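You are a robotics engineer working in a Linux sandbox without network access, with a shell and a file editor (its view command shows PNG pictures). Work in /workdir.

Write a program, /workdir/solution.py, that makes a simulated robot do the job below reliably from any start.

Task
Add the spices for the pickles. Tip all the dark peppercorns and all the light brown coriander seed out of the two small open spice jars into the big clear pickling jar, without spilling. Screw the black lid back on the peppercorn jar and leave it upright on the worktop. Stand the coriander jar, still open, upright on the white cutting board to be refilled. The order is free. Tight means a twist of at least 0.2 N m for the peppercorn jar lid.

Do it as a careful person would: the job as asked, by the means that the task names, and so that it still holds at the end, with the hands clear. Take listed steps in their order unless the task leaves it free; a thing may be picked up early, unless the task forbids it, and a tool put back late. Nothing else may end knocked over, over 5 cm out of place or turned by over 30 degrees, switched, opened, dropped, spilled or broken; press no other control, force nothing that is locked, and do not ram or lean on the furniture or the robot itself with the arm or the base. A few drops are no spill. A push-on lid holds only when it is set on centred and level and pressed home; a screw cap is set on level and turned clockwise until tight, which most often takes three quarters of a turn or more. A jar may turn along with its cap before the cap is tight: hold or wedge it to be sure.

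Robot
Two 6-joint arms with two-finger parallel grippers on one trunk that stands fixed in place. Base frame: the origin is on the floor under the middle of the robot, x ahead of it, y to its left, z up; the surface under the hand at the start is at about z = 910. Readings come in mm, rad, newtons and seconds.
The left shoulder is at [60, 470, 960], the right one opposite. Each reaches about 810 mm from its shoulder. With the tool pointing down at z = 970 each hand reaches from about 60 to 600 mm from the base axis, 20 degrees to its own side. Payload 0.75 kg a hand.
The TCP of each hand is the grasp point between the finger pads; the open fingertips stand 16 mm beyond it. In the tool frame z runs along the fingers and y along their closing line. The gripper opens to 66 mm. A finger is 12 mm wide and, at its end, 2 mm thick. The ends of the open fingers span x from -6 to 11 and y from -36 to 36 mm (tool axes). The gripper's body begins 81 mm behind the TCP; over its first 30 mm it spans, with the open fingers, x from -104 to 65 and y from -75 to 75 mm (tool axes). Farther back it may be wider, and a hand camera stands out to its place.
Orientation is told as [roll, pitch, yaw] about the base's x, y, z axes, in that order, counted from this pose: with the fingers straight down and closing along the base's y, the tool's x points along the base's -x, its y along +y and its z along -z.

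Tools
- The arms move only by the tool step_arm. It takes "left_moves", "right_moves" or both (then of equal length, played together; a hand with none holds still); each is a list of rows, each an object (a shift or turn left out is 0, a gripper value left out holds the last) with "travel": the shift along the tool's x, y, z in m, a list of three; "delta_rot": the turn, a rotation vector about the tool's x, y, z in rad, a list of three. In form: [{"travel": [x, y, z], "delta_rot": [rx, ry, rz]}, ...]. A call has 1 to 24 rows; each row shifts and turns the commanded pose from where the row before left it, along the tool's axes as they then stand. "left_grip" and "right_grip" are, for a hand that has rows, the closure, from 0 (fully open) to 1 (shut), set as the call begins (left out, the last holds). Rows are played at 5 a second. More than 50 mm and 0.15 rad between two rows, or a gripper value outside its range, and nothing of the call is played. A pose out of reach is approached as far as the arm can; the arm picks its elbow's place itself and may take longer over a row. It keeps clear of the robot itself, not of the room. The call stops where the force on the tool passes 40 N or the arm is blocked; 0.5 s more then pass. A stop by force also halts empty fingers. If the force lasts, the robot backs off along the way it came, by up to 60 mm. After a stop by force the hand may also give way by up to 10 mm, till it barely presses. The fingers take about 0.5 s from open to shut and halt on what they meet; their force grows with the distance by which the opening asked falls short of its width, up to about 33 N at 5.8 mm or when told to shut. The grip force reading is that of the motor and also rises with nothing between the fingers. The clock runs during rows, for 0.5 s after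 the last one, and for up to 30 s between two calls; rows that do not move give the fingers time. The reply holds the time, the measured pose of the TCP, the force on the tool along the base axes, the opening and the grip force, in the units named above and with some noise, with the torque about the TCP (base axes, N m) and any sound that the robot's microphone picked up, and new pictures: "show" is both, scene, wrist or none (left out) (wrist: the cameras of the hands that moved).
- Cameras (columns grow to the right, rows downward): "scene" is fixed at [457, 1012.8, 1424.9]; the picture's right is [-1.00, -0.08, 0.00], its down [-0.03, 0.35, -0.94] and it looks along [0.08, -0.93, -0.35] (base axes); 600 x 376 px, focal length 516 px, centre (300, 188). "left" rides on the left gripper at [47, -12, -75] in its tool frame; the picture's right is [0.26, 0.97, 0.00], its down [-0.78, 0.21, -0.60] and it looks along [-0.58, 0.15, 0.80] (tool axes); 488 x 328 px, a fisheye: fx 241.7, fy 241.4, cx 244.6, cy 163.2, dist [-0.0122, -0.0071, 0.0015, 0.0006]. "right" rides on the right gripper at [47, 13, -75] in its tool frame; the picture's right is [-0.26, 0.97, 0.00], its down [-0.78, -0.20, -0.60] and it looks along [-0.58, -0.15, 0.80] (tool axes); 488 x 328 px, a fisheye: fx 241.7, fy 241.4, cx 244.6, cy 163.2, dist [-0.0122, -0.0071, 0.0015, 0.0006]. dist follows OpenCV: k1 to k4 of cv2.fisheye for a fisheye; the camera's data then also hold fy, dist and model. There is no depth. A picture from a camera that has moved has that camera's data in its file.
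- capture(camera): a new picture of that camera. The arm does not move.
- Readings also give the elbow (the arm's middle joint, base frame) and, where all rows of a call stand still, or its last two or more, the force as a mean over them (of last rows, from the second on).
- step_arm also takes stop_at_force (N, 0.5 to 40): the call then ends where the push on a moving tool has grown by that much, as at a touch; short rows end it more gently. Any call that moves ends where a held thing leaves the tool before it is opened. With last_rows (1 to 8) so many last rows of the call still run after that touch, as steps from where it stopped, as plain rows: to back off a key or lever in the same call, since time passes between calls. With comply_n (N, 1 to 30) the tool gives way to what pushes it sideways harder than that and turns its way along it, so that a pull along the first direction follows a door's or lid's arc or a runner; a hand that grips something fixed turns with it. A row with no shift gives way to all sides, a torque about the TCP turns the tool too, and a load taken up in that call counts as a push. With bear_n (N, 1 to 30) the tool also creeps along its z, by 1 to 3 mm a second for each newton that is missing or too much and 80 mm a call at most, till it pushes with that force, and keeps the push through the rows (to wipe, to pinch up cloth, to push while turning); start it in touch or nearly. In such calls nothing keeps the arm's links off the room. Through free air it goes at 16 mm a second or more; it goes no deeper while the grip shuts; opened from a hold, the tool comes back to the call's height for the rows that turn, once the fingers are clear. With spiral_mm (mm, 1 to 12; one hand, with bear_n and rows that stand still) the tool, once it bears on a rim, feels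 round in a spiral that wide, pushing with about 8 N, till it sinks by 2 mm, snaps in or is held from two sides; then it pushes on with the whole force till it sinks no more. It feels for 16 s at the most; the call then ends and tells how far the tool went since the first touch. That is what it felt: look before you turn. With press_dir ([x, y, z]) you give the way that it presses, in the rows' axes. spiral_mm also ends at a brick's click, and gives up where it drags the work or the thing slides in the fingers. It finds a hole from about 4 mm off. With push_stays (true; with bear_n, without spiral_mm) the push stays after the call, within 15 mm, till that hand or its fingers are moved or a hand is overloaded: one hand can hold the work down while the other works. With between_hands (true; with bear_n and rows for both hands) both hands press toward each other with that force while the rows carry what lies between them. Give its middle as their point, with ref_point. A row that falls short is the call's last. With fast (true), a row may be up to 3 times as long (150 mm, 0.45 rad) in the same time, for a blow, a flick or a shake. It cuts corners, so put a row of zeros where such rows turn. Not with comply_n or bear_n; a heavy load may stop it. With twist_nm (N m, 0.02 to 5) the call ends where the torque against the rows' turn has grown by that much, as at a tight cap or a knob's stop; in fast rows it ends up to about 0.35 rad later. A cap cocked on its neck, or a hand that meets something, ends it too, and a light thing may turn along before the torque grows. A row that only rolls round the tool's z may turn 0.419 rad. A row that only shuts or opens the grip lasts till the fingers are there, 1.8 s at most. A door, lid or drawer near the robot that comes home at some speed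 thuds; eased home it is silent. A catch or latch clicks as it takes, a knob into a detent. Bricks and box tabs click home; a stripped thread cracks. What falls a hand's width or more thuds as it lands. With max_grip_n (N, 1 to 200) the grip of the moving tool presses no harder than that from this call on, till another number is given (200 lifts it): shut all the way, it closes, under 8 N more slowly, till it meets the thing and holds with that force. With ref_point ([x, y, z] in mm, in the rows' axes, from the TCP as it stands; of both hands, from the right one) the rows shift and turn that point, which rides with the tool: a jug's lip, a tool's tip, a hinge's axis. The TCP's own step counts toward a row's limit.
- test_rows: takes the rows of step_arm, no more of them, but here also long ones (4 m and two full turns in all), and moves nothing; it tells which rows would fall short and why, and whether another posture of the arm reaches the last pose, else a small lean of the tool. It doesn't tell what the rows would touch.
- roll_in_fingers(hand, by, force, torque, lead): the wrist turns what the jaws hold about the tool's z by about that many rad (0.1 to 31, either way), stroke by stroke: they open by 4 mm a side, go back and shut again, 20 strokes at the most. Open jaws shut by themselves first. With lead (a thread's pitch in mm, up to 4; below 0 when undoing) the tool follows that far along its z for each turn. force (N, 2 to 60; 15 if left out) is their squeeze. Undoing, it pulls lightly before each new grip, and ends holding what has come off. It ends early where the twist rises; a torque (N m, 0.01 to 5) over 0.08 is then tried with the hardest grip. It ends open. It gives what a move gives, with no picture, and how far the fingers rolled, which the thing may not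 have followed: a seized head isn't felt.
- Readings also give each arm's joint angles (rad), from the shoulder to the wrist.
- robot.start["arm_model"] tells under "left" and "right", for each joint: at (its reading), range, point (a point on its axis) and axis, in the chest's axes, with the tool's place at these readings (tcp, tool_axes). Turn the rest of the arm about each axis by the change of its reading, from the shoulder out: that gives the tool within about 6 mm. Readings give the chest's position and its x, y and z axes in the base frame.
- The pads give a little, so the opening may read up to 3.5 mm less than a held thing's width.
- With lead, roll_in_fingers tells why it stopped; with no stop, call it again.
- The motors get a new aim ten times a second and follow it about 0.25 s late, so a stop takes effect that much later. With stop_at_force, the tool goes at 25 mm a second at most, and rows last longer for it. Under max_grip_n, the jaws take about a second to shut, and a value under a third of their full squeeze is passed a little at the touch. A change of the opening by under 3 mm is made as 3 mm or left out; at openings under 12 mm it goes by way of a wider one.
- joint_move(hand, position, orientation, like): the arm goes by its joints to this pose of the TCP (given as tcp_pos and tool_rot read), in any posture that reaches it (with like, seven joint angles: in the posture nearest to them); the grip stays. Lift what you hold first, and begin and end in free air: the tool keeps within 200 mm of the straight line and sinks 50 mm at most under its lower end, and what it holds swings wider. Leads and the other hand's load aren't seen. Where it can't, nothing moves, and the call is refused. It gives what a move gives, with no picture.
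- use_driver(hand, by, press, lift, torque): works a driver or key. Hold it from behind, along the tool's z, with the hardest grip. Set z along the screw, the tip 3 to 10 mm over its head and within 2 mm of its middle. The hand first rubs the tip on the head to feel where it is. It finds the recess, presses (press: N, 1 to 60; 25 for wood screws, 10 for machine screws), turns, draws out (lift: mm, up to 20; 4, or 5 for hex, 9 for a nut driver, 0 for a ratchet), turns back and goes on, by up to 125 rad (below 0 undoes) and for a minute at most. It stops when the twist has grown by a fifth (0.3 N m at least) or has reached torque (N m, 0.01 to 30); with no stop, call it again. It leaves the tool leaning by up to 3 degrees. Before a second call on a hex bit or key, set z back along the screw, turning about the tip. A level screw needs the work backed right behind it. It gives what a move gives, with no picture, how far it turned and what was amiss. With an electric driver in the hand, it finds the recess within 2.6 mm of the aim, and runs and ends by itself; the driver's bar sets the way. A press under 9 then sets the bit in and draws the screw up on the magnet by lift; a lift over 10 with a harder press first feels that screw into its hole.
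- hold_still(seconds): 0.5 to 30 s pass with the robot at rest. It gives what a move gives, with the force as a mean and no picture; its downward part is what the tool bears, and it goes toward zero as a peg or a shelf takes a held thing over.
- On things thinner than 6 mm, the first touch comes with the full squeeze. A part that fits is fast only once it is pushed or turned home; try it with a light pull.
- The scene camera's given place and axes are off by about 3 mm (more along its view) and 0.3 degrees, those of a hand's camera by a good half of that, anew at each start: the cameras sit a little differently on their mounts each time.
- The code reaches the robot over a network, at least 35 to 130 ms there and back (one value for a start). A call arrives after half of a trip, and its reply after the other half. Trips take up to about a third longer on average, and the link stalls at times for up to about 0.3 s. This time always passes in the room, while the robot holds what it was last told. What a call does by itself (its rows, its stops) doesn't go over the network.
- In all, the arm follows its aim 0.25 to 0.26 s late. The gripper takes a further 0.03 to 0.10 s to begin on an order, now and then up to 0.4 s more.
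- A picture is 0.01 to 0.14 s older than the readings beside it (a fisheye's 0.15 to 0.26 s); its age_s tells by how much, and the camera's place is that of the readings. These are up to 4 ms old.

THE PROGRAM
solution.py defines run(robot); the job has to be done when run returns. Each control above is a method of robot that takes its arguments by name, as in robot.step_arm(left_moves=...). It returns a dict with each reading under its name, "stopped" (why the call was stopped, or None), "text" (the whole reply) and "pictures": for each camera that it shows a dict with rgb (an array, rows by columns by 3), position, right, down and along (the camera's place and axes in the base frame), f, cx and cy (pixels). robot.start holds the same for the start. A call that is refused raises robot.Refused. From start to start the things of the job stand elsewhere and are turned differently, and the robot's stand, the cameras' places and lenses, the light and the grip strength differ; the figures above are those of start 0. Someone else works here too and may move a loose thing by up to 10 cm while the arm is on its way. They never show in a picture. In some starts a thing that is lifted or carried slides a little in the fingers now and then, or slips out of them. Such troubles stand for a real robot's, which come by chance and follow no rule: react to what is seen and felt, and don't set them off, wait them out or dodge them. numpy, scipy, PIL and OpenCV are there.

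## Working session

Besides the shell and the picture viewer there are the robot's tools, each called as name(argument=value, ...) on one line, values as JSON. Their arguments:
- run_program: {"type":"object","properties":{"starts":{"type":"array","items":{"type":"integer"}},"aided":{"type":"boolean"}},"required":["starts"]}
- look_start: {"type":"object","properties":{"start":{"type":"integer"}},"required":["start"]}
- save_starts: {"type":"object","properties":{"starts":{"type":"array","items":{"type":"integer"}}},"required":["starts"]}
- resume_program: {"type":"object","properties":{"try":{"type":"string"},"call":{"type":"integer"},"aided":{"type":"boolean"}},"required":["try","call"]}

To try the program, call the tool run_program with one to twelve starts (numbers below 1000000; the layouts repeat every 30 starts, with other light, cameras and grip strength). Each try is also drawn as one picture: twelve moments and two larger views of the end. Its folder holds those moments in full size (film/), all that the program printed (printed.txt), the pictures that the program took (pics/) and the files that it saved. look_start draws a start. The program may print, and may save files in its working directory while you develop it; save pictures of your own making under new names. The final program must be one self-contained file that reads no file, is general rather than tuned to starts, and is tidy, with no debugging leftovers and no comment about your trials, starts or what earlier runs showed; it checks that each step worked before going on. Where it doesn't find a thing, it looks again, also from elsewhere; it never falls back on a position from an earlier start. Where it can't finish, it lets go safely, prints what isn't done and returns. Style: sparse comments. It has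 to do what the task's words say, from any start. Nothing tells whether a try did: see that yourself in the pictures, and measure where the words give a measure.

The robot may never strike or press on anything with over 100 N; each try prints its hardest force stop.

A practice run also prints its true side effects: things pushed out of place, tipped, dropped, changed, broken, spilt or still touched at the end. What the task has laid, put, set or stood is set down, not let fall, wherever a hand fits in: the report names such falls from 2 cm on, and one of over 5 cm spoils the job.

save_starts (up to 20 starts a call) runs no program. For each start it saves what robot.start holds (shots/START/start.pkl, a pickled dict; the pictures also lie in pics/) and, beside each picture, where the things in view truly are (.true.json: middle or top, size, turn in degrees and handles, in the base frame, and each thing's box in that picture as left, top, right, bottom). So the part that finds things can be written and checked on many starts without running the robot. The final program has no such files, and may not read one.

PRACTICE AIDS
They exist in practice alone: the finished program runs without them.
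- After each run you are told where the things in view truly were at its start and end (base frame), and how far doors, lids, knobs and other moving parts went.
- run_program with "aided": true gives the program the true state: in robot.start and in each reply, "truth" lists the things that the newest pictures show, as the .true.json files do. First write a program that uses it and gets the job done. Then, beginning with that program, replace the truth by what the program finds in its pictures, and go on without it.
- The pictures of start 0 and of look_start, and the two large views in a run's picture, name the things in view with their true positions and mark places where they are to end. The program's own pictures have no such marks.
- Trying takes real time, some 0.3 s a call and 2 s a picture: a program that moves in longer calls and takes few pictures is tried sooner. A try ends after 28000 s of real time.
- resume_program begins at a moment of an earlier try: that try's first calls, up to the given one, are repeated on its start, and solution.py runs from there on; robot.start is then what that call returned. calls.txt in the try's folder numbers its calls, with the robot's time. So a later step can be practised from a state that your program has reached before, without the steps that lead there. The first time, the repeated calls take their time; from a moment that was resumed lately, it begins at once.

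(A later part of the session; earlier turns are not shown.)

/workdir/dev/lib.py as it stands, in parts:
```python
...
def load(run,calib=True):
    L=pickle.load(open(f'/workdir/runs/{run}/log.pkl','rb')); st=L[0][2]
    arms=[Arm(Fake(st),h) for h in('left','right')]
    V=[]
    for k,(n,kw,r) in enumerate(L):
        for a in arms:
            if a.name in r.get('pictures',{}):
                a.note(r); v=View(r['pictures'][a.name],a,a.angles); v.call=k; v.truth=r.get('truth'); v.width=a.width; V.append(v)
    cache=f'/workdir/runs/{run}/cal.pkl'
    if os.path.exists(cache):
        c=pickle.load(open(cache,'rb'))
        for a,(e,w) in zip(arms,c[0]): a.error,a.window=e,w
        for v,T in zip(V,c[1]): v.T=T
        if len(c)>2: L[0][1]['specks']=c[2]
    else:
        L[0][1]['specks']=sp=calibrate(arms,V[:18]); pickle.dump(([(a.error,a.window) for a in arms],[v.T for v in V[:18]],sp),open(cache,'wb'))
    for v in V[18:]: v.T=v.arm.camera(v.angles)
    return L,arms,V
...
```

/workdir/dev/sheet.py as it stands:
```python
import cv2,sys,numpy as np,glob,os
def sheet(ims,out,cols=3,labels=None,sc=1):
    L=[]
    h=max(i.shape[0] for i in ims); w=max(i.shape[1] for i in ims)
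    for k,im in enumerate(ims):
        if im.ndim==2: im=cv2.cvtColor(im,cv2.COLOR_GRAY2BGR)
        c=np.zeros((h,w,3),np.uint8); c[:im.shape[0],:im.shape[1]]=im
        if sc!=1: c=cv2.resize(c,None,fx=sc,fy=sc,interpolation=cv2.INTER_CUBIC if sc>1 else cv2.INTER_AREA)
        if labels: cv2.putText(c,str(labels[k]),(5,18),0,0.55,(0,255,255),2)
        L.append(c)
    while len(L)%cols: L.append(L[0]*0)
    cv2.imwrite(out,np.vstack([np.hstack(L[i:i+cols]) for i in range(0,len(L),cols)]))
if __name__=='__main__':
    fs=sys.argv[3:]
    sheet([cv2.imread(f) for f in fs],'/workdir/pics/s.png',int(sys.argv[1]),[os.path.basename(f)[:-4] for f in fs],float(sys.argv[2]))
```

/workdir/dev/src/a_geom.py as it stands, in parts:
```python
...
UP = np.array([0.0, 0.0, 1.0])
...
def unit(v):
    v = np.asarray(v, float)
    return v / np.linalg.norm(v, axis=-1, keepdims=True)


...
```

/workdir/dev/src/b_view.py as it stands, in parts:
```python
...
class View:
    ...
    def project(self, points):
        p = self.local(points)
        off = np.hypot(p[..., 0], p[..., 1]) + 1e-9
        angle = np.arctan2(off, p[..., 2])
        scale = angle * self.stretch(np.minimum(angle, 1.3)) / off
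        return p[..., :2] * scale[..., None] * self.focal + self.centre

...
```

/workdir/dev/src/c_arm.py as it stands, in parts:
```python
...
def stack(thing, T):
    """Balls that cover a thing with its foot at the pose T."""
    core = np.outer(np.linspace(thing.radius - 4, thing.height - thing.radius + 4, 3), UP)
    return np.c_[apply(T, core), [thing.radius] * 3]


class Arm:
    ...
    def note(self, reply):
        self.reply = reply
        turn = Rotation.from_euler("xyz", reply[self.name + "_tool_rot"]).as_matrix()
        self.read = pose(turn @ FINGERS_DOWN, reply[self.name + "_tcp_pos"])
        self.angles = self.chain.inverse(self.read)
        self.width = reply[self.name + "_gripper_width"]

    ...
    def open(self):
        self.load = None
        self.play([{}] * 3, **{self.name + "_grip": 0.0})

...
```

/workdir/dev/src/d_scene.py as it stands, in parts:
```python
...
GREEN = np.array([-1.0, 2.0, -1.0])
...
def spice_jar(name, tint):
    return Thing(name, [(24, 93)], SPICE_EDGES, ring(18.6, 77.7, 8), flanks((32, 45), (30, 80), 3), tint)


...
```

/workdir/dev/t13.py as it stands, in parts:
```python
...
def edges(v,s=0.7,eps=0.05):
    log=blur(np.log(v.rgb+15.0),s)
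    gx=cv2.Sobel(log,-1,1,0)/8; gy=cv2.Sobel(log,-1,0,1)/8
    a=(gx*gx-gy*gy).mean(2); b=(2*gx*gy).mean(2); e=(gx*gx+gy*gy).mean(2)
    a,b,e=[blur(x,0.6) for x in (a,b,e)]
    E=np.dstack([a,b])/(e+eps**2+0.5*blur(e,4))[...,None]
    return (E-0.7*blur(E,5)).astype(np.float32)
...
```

```bash
cd /workdir/runs; for d in 017_*; do echo $d; tail -n +7 $d/dbg.txt | grep -v '^ *\(File\|r=f\|~\|\^\)' | cut -c1-220 | head -90; done
```

```text
017_start3
40 88s > empty coriander jar
40 88s > take right coriander jar 
40 88s > park left
40 88s > inspect right coriander jar
42 114s    search coriander jar 1 12 0.33 [ 465.4 -208.5  910. ] err [0.4 1.5] 
45 121s    search coriander jar 1 12 0.33 [ 459.4 -217.4  910. ] err [-5.6 -7.4] 
48 124s    search coriander jar 1 12 0.35 [ 453.7 -217.8  910. ] err [-11.3  -7.8] 
52 128s    search coriander jar 1 8 0.15 [ 463.9 -212.1  910. ] err [-1.1 -2.1] 
55 131s    search coriander jar 1 12 0.36 [ 452.5 -218.2  910. ] err [-12.5  -8.2] 
58 135s    search coriander jar 1 8 0.20 [ 459.6 -214.5  910. ] err [-5.4 -4.5] 
61 138s    search coriander jar 1 12 0.34 [ 455.7 -221.   910. ] err [ -9.3 -11. ] 
64 142s    search coriander jar 1 8 0.17 [ 464.3 -212.4  910. ] err [-0.7 -2.4] 
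67 145s    search coriander jar 1 12 0.31 [ 455.5 -216.3  910. ] err [-9.5 -6.3] 
71 149s    search coriander jar 1 8 0.16 [ 464.1 -211.9  910. ] err [-0.9 -1.9] 
Traceback (most recent call last):
<run_path>.Trouble: the coriander jar could not be gripped

017_start8
40 89s > empty coriander jar
40 89s > take right coriander jar 
40 89s > park left
40 89s > inspect right coriander jar
42 118s    search coriander jar 1 12 0.34 [374.  -97.2 910. ] err [-3.  -2.2] 
47 127s    search coriander jar 1 12 0.40 [373.2 -96.8 910. ] err [-3.8 -1.8] 
50 131s    search coriander jar 1 8 0.20 [373.6 -96.8 910. ] err [-3.4 -1.8] 
54 135s    search coriander jar 1 12 0.35 [374.9 -95.9 910. ] err [-2.1 -0.9] 
58 140s    search coriander jar 1 8 0.17 [374.7 -96.4 910. ] err [-2.3 -1.4] 
62 144s    search coriander jar 1 12 0.37 [375.1 -96.  910. ] err [-1.9 -1. ] 
68 150s    search coriander jar 1 8 0.17 [373.8 -97.3 910. ] err [-3.2 -2.3] 
71 154s    search coriander jar 1 12 0.33 [373.3 -96.7 910. ] err [-3.7 -1.7] 
75 158s    search coriander jar 1 8 0.18 [373.5 -97.  910. ] err [-3.5 -2. ] 
79 162s    search coriander jar 1 12 0.37 [374.1 -96.3 910. ] err [-2.9 -1.3] 
83 167s    search coriander jar 1 8 0.18 [374.3 -95.9 910. ] err [-2.7 -0.9] 
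Traceback (most recent call last):
<run_path>.Trouble: the coriander jar could not be gripped
```

```bash
cd /workdir/dev; python3 - <<'E'
s=open('lib.py').read()
s=s.replace("a.note(r); v=View","if k==0: continue\n                a.note(r); v=View") if False else s
s=s.replace("    cache=f'","    if not run.startswith(('00','010','011','012','013','014','015')): V=V[2:]\n    cache=f'")
s+='''
def overlay(v,th,foot,axis=UP,gamma=0.7):
    im=(255*(v.rgb/255.)**gamma).astype(np.uint8)[...,::-1].copy()
    side=unit(np.cross(axis,v.T[:3,3]-foot)); F=np.stack([np.cross(side,axis),side,axis])
    for q in v.project(foot+th.edges[:,:3]@F): cv2.circle(im,(int(round(q[0])),int(round(q[1]))),1,(255,255,0),-1)
    return im
def view(V,k,name=None): return [v for v in V if v.call==k and name in(None,v.arm.name)][0]
'''
open('lib.py','w').write(s)
E
cat > t24.py <<'E'
exec(open('lib.py').read())
th=spice_jar('c',GREEN); ims=[]
for run,ks,f in (('017_start3',(42,48,64),[465.6,-210.5,910]),('017_start8',(42,47,50),[374,-96.8,910])):
    L,arms,V=load(run)
    for k in ks: ims.append(overlay(view(V,k),th,np.array(f)))
sheet(ims,'/workdir/pics/s.png',3,None,1.3)
E
python3 t24.py
```

```text
(no output)
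```

View /workdir/pics/s.png

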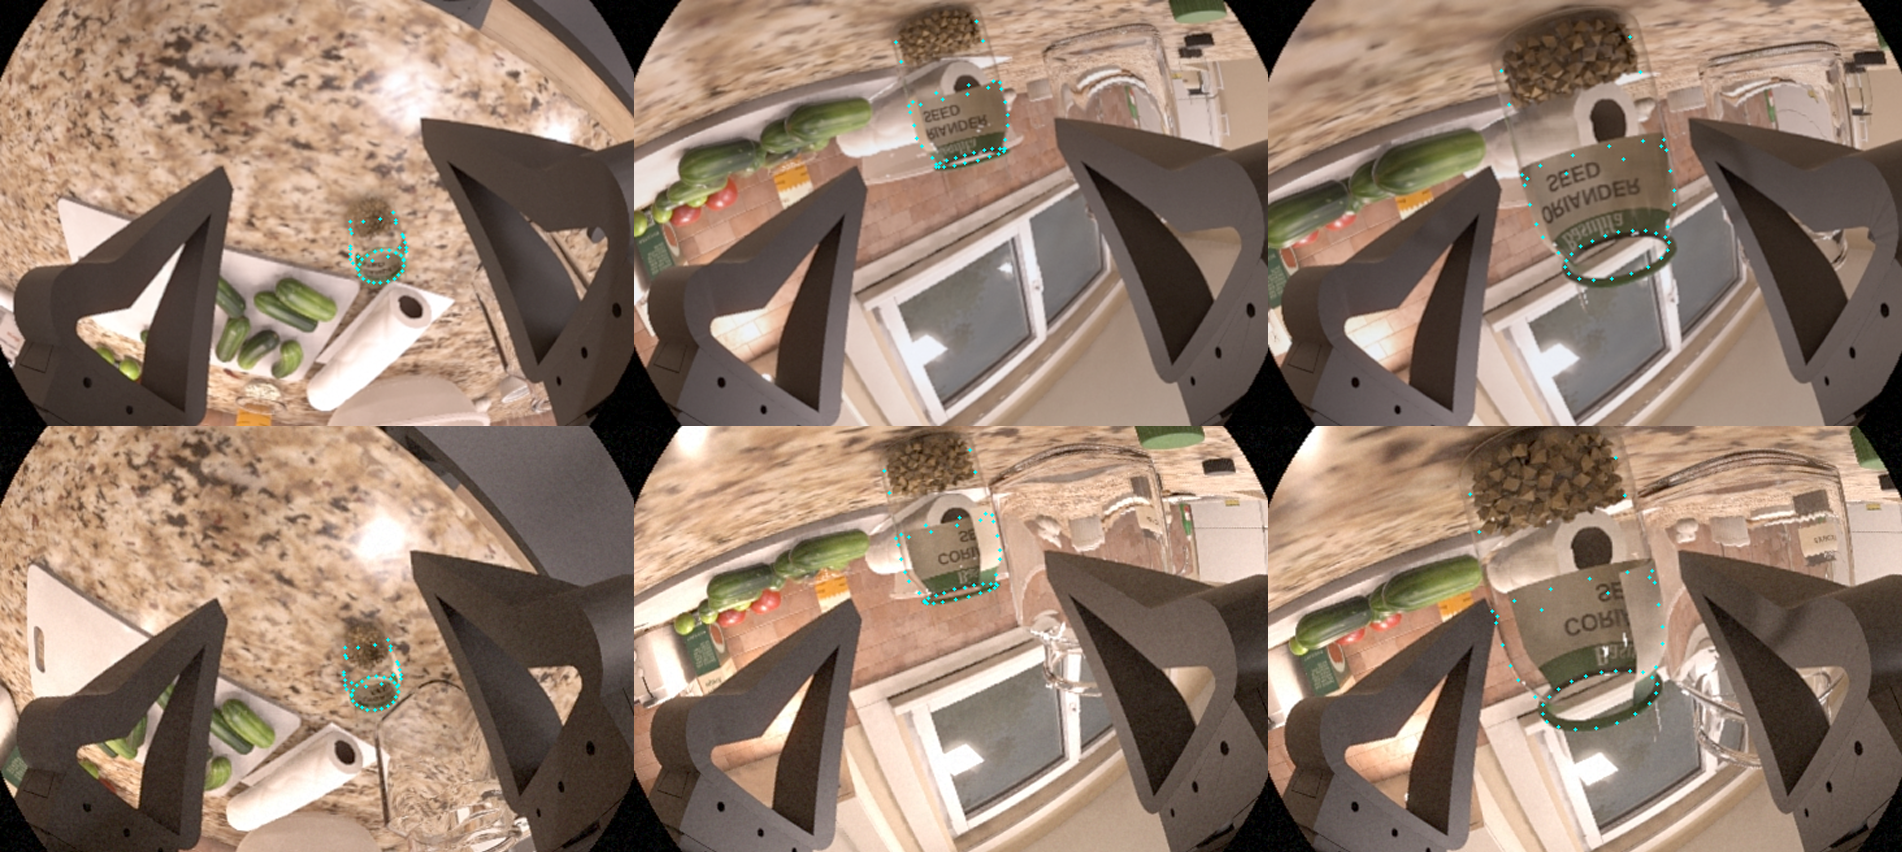

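```bash
cd /workdir; ls dev dev/src; wc -l dev/src/*
```

```text
dev:
build.sh
cal.pkl
devwrap.py
e_job_old.py
exp1.py
exp10.py
exp2.py
exp3.py
exp4.py
exp5.py
exp6.py
exp7.py
exp8.py
exp9.py
kin.py
lay.py
lib.py
replay.py
sheet.py
src
t1.py
t10.py
t11.py
t12.py
t13.py
t14.py
t15.py
t16.py
t17.py
t18.py
t19.py
t2.py
t20.py
t21.py
t22.py
t23.py
t24.py
t3.py
t4.py
t5.py
t6.py
t7.py
t8.py
t9.py
trace.py
v.pkl
vis0.py

dev/src:
a_geom.py
b_view.py
c_arm.py
d_scene.py
e_plan.py
f_job.py
  140 dev/src/a_geom.py
  222 dev/src/b_view.py
  167 dev/src/c_arm.py
  141 dev/src/d_scene.py
  194 dev/src/e_plan.py
  373 dev/src/f_job.py
 1237 total
```

```bash
cd /workdir/dev/src; cat a_geom.py b_view.py c_arm.py
```

```text
"""Tip two spice jars into the pickling jar, cap the peppercorn jar, stand the other on the board.

Lengths are in mm. The arms are first calibrated on the worktop's own pattern; all later places are
in that corrected frame.
"""
import itertools
import math

import cv2
import numpy as np
from scipy import ndimage, optimize
from scipy.spatial.transform import Rotation

DEG = math.pi / 180
UP = np.array([0.0, 0.0, 1.0])
FINGERS_DOWN = np.diag([-1.0, 1.0, -1.0])
TOP = 910.0


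class Trouble(Exception):
    """A step cannot be done or did not work."""


# ---------------------------------------------------------------- geometry

def unit(v):
    v = np.asarray(v, float)
    return v / np.linalg.norm(v, axis=-1, keepdims=True)


def rot(v):
    return cv2.Rodrigues(np.array(v, float))[0]


def rotvec(R):
    return Rotation.from_matrix(R).as_rotvec()


def pose(R, p):
    T = np.eye(4)
    T[:3, :3] = R
    T[:3, 3] = p
    return T


def inv(T):
    return pose(T[:3, :3].T, -T[:3, :3].T @ T[:3, 3])


def apply(T, points):
    return np.asarray(points, float) @ T[:3, :3].T + T[:3, 3]


def shifted(T, d):
    return pose(T[:3, :3], T[:3, 3] + d)


def nudged(T, d):
    return pose(rot(d[3:]) @ T[:3, :3], T[:3, 3] + d[:3])


def difference(A, B):
    """The shift and turn that `nudged` needs to bring B to A."""
    return np.r_[A[:3, 3] - B[:3, 3], rotvec(A[:3, :3] @ B[:3, :3].T)]


def at(xy, height):
    return np.array([xy[0], xy[1], TOP + height])


def heading(azimuth):
    return np.array([math.cos(azimuth), math.sin(azimuth), 0.0])


def tool_frame(azimuth, dip, roll=0.0):
    """Fingers toward `azimuth` and `dip` below level; at roll 0 the hand camera is underneath."""
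    return rot(UP * azimuth) @ rot([0, dip + math.pi / 2, 0]) @ rot(UP * roll)


def line(A, B, step=20.0, turn=0.1):
    """Poses from A (left out) straight to B."""
    d = difference(B, A)
    n = max(1, math.ceil(np.linalg.norm(d[:3]) / step), math.ceil(np.linalg.norm(d[3:]) / turn))
    return [nudged(A, d * k / n) for k in range(1, n + 1)]


def about_y(a):
    c, s = math.cos(a), math.sin(a)
    return np.array([[c, 0, s], [0, 1, 0], [-s, 0, c]])


def about_z(a):
    c, s = math.cos(a), math.sin(a)
    return np.array([[c, -s, 0], [s, c, 0], [0, 0, 1]])


class Chain:
    """An elbow-up arm with a spherical wrist.

    Angles: heading, upper arm from the vertical, elbow, forearm roll, wrist bend, tool roll.
    """

    def __init__(self, model, chest):
        joints = [k for k, axis in enumerate(model["axis"]) if np.linalg.norm(axis) > 0.5]
        points = np.array(model["point"])[joints] + chest
        tcp = np.array(model["tcp"]) + chest
        self.shoulder = points[1]
        self.upper, self.fore, self.tool = np.linalg.norm(
            np.diff([points[1], points[2], points[4], tcp], axis=0), axis=1)
        u, _, vt = np.linalg.svd(np.array(model["tool_axes"]).T)
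        self.home = self.inverse(pose(u @ vt, tcp))
        turns = np.array([rotvec(self.forward(self.home + 0.1 * step)[:3, :3] @ (u @ vt).T)
                          for step in np.eye(6)])
        sign = np.sign(np.sum(turns * np.array(model["axis"])[joints], axis=1))
        travel = np.array(model["range"])[joints] - np.array(model["at"])[joints][:, None]
        self.low, self.high = np.sort(self.home[:, None] + sign[:, None] * travel, axis=1).T

    def links(self, a):
        """Elbow, wrist and tool pose."""
        plane = about_z(a[0])
        elbow = self.shoulder + self.upper * (plane @ about_y(a[1]))[:, 2]
        forearm = plane @ about_y(a[1] + a[2])
        wrist = elbow + self.fore * forearm[:, 2]
        R = forearm @ about_z(a[3]) @ about_y(a[4]) @ about_z(a[5])
        return elbow, wrist, pose(R, wrist + self.tool * R[:, 2])

    def forward(self, a):
        return self.links(a)[2]

    def inverse(self, T):
        """Angles with the wrist bent forward; out of reach, the elbow comes back straight."""
        x, y, z = T[:3, 3] - self.tool * T[:3, 2] - self.shoulder
        out = math.hypot(x, y)
        cosine = (out ** 2 + z ** 2 - self.upper ** 2 - self.fore ** 2) / (2 * self.upper * self.fore)
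        elbow = math.acos(max(-1.0, min(1.0, cosine)))
        lean = math.atan2(out, z) - math.atan2(self.fore * math.sin(elbow),
                                               self.upper + self.fore * math.cos(elbow))
        W = (about_z(math.atan2(y, x)) @ about_y(lean + elbow)).T @ T[:3, :3]
        return np.array([math.atan2(y, x), lean, elbow, math.atan2(W[1, 2], W[0, 2]),
                         math.acos(max(-1.0, min(1.0, W[2, 2]))), math.atan2(W[2, 1], -W[2, 0])])


# ---------------------------------------------------------------- pictures

class View:
    """A hand camera's picture, with the camera's best known pose T."""

    def __init__(self, picture, arm, angles):
        self.arm, self.angles = arm, angles
        self.T = arm.camera(angles)
        self.rgb = np.ascontiguousarray(picture["rgb"][..., :3])
        self.gray = cv2.cvtColor(self.rgb, cv2.COLOR_RGB2GRAY).astype(np.float32)
        self.focal = np.array([picture["f"], picture.get("fy", picture["f"])])
        self.centre = np.array([picture["cx"], picture["cy"]])
        self.dist = np.array(picture.get("dist", np.zeros(4)))
        self.colour = blur(np.log(self.rgb + 15.0), 0.7)
        self.edges = edge_field(self.colour)

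    def stretch(self, angle):
        k, square = self.dist, angle * angle
        return 1 + square * (k[0] + square * (k[1] + square * (k[2] + square * k[3])))

    def local(self, points):
        return (points - self.T[:3, 3]) @ self.T[:3, :3]

    def project(self, points):
        p = self.local(points)
        off = np.hypot(p[..., 0], p[..., 1]) + 1e-9
        angle = np.arctan2(off, p[..., 2])
        scale = angle * self.stretch(np.minimum(angle, 1.3)) / off
        return p[..., :2] * scale[..., None] * self.focal + self.centre

    def rays(self, pixels):
        """Directions in the base frame."""
        m = (pixels - self.centre) / self.focal
        off = np.linalg.norm(m, axis=-1) + 1e-9
        angle = off
        for _ in range(4):
            angle = off / self.stretch(angle)
        return np.concatenate([m * (np.sin(angle) / off)[..., None], np.cos(angle)[..., None]],
                              -1) @ self.T[:3, :3].T

    def sample(self, image, points):
        """The image's values at a 2-D array of points, and which of them the fingers leave in view."""
        pixels = self.project(points).astype(np.float32)
        return (cv2.remap(image, pixels, None, cv2.INTER_LINEAR),
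                cv2.remap(self.arm.window, pixels, None, cv2.INTER_NEAREST) > 0)


class Grid:
    """Square cells on a level plane; rows run along x."""

    def __init__(self, low, high, cell):
        self.low, self.cell = np.array(low, float), cell
        self.xy = np.dstack(np.meshgrid(np.arange(low[0], high[0], cell),
                                        np.arange(low[1], high[1], cell), indexing="ij"))
        self.shape = self.xy.shape[:2]

    def points(self, height=0.0):
        return np.dstack([self.xy, np.full(self.shape, TOP + height)])

    def place(self, index):
        return self.low + self.cell * np.asarray(index, float)

    def index(self, xy):
        return (np.asarray(xy)[..., :2] - self.low) / self.cell

    def flatten(self, view, image, height=0.0):
        """The image as seen from straight above, and where that is to be trusted."""
        points = self.points(height)
        values, seen = view.sample(image, points)
        return values, seen & (unit(view.T[:3, 3] - points)[..., 2] > 0.4)


WORKTOP = Grid((200, -760), (900, 640), 2.0)


def blur(image, sigma):
    return cv2.GaussianBlur(np.asarray(image, np.float32), (0, 0), sigma)


def local_mean(image, seen, sigma):
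    return blur(image * seen, sigma) / (blur(seen, sigma) + 1e-4)


def disc(radius):
    return cv2.getStructuringElement(cv2.MORPH_ELLIPSE, (2 * int(radius) + 1,) * 2)


def shrunk(mask, radius):
    return cv2.erode(mask.astype(np.uint8), disc(radius), borderValue=0) > 0


def grown(mask, radius):
    return cv2.dilate(mask.astype(np.uint8), disc(radius)) > 0


def edge_field(colour):
    """At each pixel the edge's direction, with its angle doubled, as long as the edge stands out."""
    gx, gy = cv2.Sobel(colour, -1, 1, 0) / 8, cv2.Sobel(colour, -1, 0, 1) / 8
    xx, xy, yy = (blur(product.mean(axis=2), 0.6) for product in (gx * gx, gx * gy, gy * gy))
    field = np.dstack([yy - xx, -2 * xy]) / (xx + yy + 0.05 ** 2 + 0.5 * blur(xx + yy, 4))[..., None]
    return field - 0.7 * blur(field, 5)


def pattern(gray, seen):
    """The fine pattern of a flattened picture, whatever its brightness."""
    log = np.log(gray + 10)
    return (local_mean(log, seen, 0.7) - local_mean(log, seen, 6)) * seen


def finger_window(views):
    """Pixels that the open fingers and the lens hood leave free: the others are dark in every view."""
    bright = np.percentile([blur(v.gray, 1) / np.percentile(v.gray, 80) for v in views], 85, axis=0)
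    dark = grown(shrunk(bright < 0.42, 3), 3).astype(np.uint8)
    for outline in cv2.findContours(dark, cv2.RETR_EXTERNAL, cv2.CHAIN_APPROX_SIMPLE)[0]:
        if cv2.boundingRect(outline)[2] < dark.shape[1] / 2:
            cv2.fillConvexPoly(dark, cv2.convexHull(outline), 1)
    return shrunk(dark == 0, 3).astype(np.uint8)


# ---------------------------------------------------------------- calibration

ERROR_SPREAD = np.r_[np.array([2, 1, 1, 5, 2, 4]) * DEG,        # joint zeros
                     5, 5, 12, np.array([0.5, 0.5, 0.1]) * DEG,  # place of the arm's foot
                     2, 2, 2, np.full(3, 0.25 * DEG)]            # camera on its mount
VIEW_SPREAD = np.repeat([0.6, 0.1 * DEG], 3)


def worktop_features(view):
    gray, seen = WORKTOP.flatten(view, view.gray)
    image = np.clip(128 + 250 * pattern(gray, seen), 0, 255).astype(np.uint8)
    finder = cv2.SIFT_create(1200, contrastThreshold=0.03, sigma=1.2, enable_precise_upscale=True)
    keys, looks = finder.detectAndCompute(image, shrunk(seen, 4).astype(np.uint8))
    return WORKTOP.place(np.reshape([key.pt[::-1] for key in keys], (-1, 2))), looks


def shared_points(views, reach):
    """For each two views, the rays along which both see the same specks of the worktop."""
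    features = [worktop_features(view) for view in views]
    pairs = []
    for i, j in itertools.combinations(range(len(views)), 2):
        (a, looks_a), (b, looks_b) = features[i], features[j]
        if min(len(a), len(b)) < 20:
            continue
        near = (np.linalg.norm(a[:, None] - b[None], axis=2) < reach).astype(np.uint8)
        found = [m[0] for m in cv2.BFMatcher().knnMatch(looks_a, looks_b, 2, mask=near)
                 if m and m[0].distance < min(280, 0.8 * m[-1].distance if len(m) > 1 else 280)]
        if len(found) < 15:
            continue
        a, b = a[[m.queryIdx for m in found]], b[[m.trainIdx for m in found]]
        good = cv2.findHomography(a, b, cv2.RANSAC, 2.5)[1].ravel() > 0
        if good.sum() >= 15:
            rays = [unit(views[k].local(np.c_[xy[good], np.full(good.sum(), TOP)]))
                    for k, xy in ((i, a), (j, b))]
            pairs.append((i, j, *rays))
    return pairs


def on_worktop(camera, rays):
    d = rays @ camera[:3, :3].T
    return camera[:3, 3] + d * ((TOP - camera[2, 3]) / d[:, 2])[:, None]


def mismatch(A, B, rays_a, rays_b):
    """How far, in about pixels, camera B's rays miss where camera A's rays meet the worktop."""
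    return 240 * (unit((on_worktop(A, rays_a) - B[:3, 3]) @ B[:3, :3]) - rays_b)


def adjust(arms, views, pairs, slacks):
    """Fit the arms' errors and the views' poses so that the shared points agree."""
    first = 6 * len(views)
    size = len(ERROR_SPREAD)
    steps = np.diag(VIEW_SPREAD / 100)
    for slack in slacks:
        H = np.zeros((first + size * len(arms),) * 2)
        g = np.zeros(len(H))

        def add(columns, J, residual, weight=1.0):
            H[np.ix_(columns, columns)] += (J.T * weight) @ J
            g[columns] += (J.T * weight) @ residual

        own = {arm: first + size * k + np.arange(size) for k, arm in enumerate(arms)}
        for arm in arms:
            add(own[arm], np.diag(1 / ERROR_SPREAD), arm.error / ERROR_SPREAD)
        for k, view in enumerate(views):
            model = view.arm.camera(view.angles)
            J = np.transpose([difference(view.arm.camera(view.angles, view.arm.error + step), model)
                              for step in np.diag(ERROR_SPREAD / 100)]) / (ERROR_SPREAD / 100)
            add(np.r_[6 * k:6 * k + 6, own[view.arm]], np.c_[np.eye(6), -J] / VIEW_SPREAD[:, None],
                difference(view.T, model) / VIEW_SPREAD)
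        misses = []
        for i, j, a, b in pairs:
            A, B = views[i].T, views[j].T
            miss = mismatch(A, B, a, b)
            moved = ([mismatch(nudged(A, step), B, a, b) for step in steps]
                     + [mismatch(A, nudged(B, step), a, b) for step in steps])
            J = (np.array(moved) - miss).reshape(12, -1).T / np.tile(VIEW_SPREAD / 100, 2)
            misses.append(np.linalg.norm(miss, axis=1))
            add(np.r_[6 * i:6 * i + 6, 6 * j:6 * j + 6], J, miss.ravel(),
                np.repeat(1 / (1 + (misses[-1] / slack) ** 2), 3))
        change = -np.linalg.solve(H, g)
        for k, view in enumerate(views):
            view.T = nudged(view.T, change[6 * k:6 * k + 6])
        for arm in arms:
            arm.error = arm.error + change[own[arm]]
    return float(np.median(np.concatenate(misses)))


def calibrate(arms, views):
    """Fit the arms' errors; returns the specks that were seen to lie in the worktop's plane."""
    for arm in arms:
        arm.window = finger_window([view for view in views if view.arm is arm])
    for reach, slacks in ((200, (50, 20, 5, 2, 1)), (12, (2, 1, 0.5, 0.5))):
        pairs = shared_points(views, reach)
        if len(pairs) < len(views):
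            raise Trouble("the worktop's pattern is not seen well enough to calibrate the arms")
        miss = adjust(arms, views, pairs, slacks)
    if miss > 1:
        raise Trouble("the pictures of the worktop do not agree")
    return np.vstack([on_worktop(views[i].T, a)[np.linalg.norm(mismatch(views[i].T, views[j].T, a, b), axis=1) < 1]
                      for i, j, a, b in pairs])


# ---------------------------------------------------------------- one arm

DROOP = np.array([0, 13, -4, 0, 5, 0]) / 1000   # how far each joint rests from its aim, rad
STICK = np.array([2.5, 13, 6, 3, 4, 3]) / 1000  # and how far friction holds it back
OPEN = 66.0
HAND = np.array(                                # balls that cover the open hand: tool x, y, z, radius
    [(x, side * y, z, radius) for side in (-1, 1) for x, y, z, radius in (
        (1, 35, 10, 6), (0, 39, -5, 7), (0, 46, -22, 13), (0, 53, -45, 21), (0, 51, -68, 22), (47, 12, -88, 18),
        (-15, 20, -97, 19), (15, 20, -97, 19), (-15, 58, -97, 20), (15, 58, -97, 20))]
    + [(-85, 0, -115, 32), (-50, 0, -120, 25), (0, 0, -130, 35), (0, 0, -165, 38), (0, 0, -200, 38)], float)


def sweep(first, last):
    """Even steps of the joints."""
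    n = max(1, math.ceil(np.linalg.norm((last - first) * [16, 16, 12, 9, 9, 8])))
    return np.linspace(first, last, n + 1)[1:]


def backed(T, distance):
    return shifted(T, -distance * T[:3, 2])


def stack(thing, T):
    """Balls that cover a thing with its foot at the pose T."""
    core = np.outer(np.linspace(thing.radius - 4, thing.height - thing.radius + 4, 3), UP)
    return np.c_[apply(T, core), [thing.radius] * 3]


class Arm:
    """One arm, steered in the corrected frame. `held` is its load's pose in the tool's frame."""

    def __init__(self, robot, name):
        start = robot.start
        self.robot, self.name = robot, name
        self.chain = Chain(start["arm_model"][name], np.array(start["chest position"]))
        self.side = float(np.sign(self.chain.shoulder[1]))
        self.error = np.zeros(len(ERROR_SPREAD))
        self.window = self.load = self.held = None
        self.note(start)
        self.forget_aim()
        picture = start["pictures"][name]
        u, _, vt = np.linalg.svd(np.column_stack([picture[k] for k in ("right", "down", "along")]))
        self.mount = inv(self.read) @ pose(u @ vt, picture["position"])

    def note(self, reply):
        self.reply = reply
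        turn = Rotation.from_euler("xyz", reply[self.name + "_tool_rot"]).as_matrix()
        self.read = pose(turn @ FINGERS_DOWN, reply[self.name + "_tcp_pos"])
        self.angles = self.chain.inverse(self.read)
        self.width = reply[self.name + "_gripper_width"]

    def foot(self, error):
        R = rot(error[9:12])
        return pose(R, self.chain.shoulder - R @ self.chain.shoulder + error[6:9])

    def tool(self, angles=None, error=None):
        """Where the tool truly is when the motors read these angles."""
        angles = self.angles if angles is None else angles
        error = self.error if error is None else error
        return self.foot(error) @ self.chain.forward(angles + error[:6])

    def camera(self, angles, error=None):
        error = self.error if error is None else error
        return self.tool(angles, error) @ nudged(self.mount, error[12:])

    def solve(self, T):
        """The motor angles that put the tool truly at T."""
        return self.chain.inverse(inv(self.foot(self.error)) @ T) - self.error[:6]

    def bearing(self, point):
        return math.atan2(point[1] - self.chain.shoulder[1], point[0] - self.chain.shoulder[0])

    def distance(self, point):
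        return float(np.linalg.norm((point - self.chain.shoulder)[:2]))

    def slack(self, path):
        """How far, in hundredths of a rad, a path keeps from joint limits, a straight arm and a straight wrist."""
        path = np.array(path)
        if len(path) > 1 and np.abs(np.diff(path, axis=0)).max() > 1.2:
            return -100.0
        true = path + self.error[:6]
        return 100 * min((path - self.chain.low).min(), (self.chain.high - path).min(),
                         true[:, 2].min() - 0.1, true[:, 4].min() - 0.12)

    def balls(self, angles, width=OPEN):
        """Balls that cover the arm and the hand: x, y, z, radius."""
        elbow, wrist, T = self.chain.links(angles + self.error[:6])
        hand = HAND[:, :3] - np.outer(np.sign(HAND[:, 1]) * (HAND[:, 2] > -80), [0, (OPEN - width) / 2, 0])
        centres = np.vstack([self.chain.shoulder + np.outer([0.4, 0.6, 0.8], elbow - self.chain.shoulder),
                             elbow + np.outer(np.arange(6) / 6, wrist - elbow), apply(T, hand)])
        return np.c_[apply(self.foot(self.error), centres), np.r_[[55] * 4, [40] * 5, HAND[:, 3]]]

    def bulk(self, angles=None):
        """The same with the fingers as they are, and with the load."""
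        angles = self.goal if angles is None else angles
        balls = self.balls(angles, self.width)
        return np.vstack([balls, stack(self.load, self.tool(angles) @ self.held)]) if self.load else balls

    def forget_aim(self):
        """After the robot has steered by itself, carry on from where the tool stands."""
        self.goal, self.aim = self.angles, self.read
        self.way, self.trim = np.zeros(6), DROOP.copy()

    def rows(self, path):
        """Rows through these motor angles, each aimed past its goal by the joints' friction."""
        if self.slack([self.goal, *path]) < -10:
            raise Trouble(f"the {self.name} arm cannot reach where it is to go")
        rows = []
        for angles in path:
            change = angles - self.goal
            self.way = np.where(np.abs(change) > 4e-4, np.sign(change), self.way)
            self.goal = angles
            for T in line(self.aim, self.chain.forward(angles - DROOP + self.way * STICK + self.trim), 48, 0.145):
                step = inv(self.aim) @ T
                rows.append({"travel": (step[:3, 3] / 1000).tolist(), "delta_rot": rotvec(step[:3, :3]).tolist()})
                self.aim = T
        return rows

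    def feel(self, rows, **options):
        """Play rows that may be ended early; says whether they were."""
        for k in range(0, len(rows), 24):
            self.note(self.robot.step_arm(**{self.name + "_moves": rows[k:k + 24]}, **options))
            if self.reply["stopped"] or "out of reach" in self.reply["text"]:
                self.forget_aim()
                return True
        return False

    def play(self, rows, **options):
        if self.feel(rows, **options):
            raise Trouble(self.reply["stopped"] or f"the {self.name} arm fell short")
        if self.load and not self.grips(self.load):
            raise Trouble(f"the {self.load.name} has slipped out of the fingers")

    def follow(self, poses):
        self.play(self.rows([self.solve(T) for T in poses]))

    def move(self, T, step=20.0):
        self.follow(line(self.tool(self.goal), T, step))

    def settle(self, within=1.5):
        """Correct the aim until the tool stands at its goal."""
        goal = self.goal
        for _ in range(6):
            off = difference(self.tool(goal), self.tool())
            if np.linalg.norm(off[:3]) < within and np.linalg.norm(off[3:]) < within * 0.5 * DEG:
                break
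            miss = goal - self.angles
            miss = np.where(np.abs(miss) > within * np.array([0.6, 0.6, 0.8, 2, 2, 3]) / 1000, miss, 0)
            self.trim = np.clip(self.trim + miss, -0.06, 0.06)
            self.goal = goal - miss
            self.play(self.rows([goal]))

    def grips(self, thing):
        return -7 < self.width - 2 * thing.radius < 3

    def shut(self):
        self.play([{}] * 3, **{self.name + "_grip": 1.0})

    def open(self):
        self.load = None
        self.play([{}] * 3, **{self.name + "_grip": 0.0})

    def look(self):
        self.play([{}], show="wrist")
        return View(self.reply["pictures"][self.name], self, self.angles)
```

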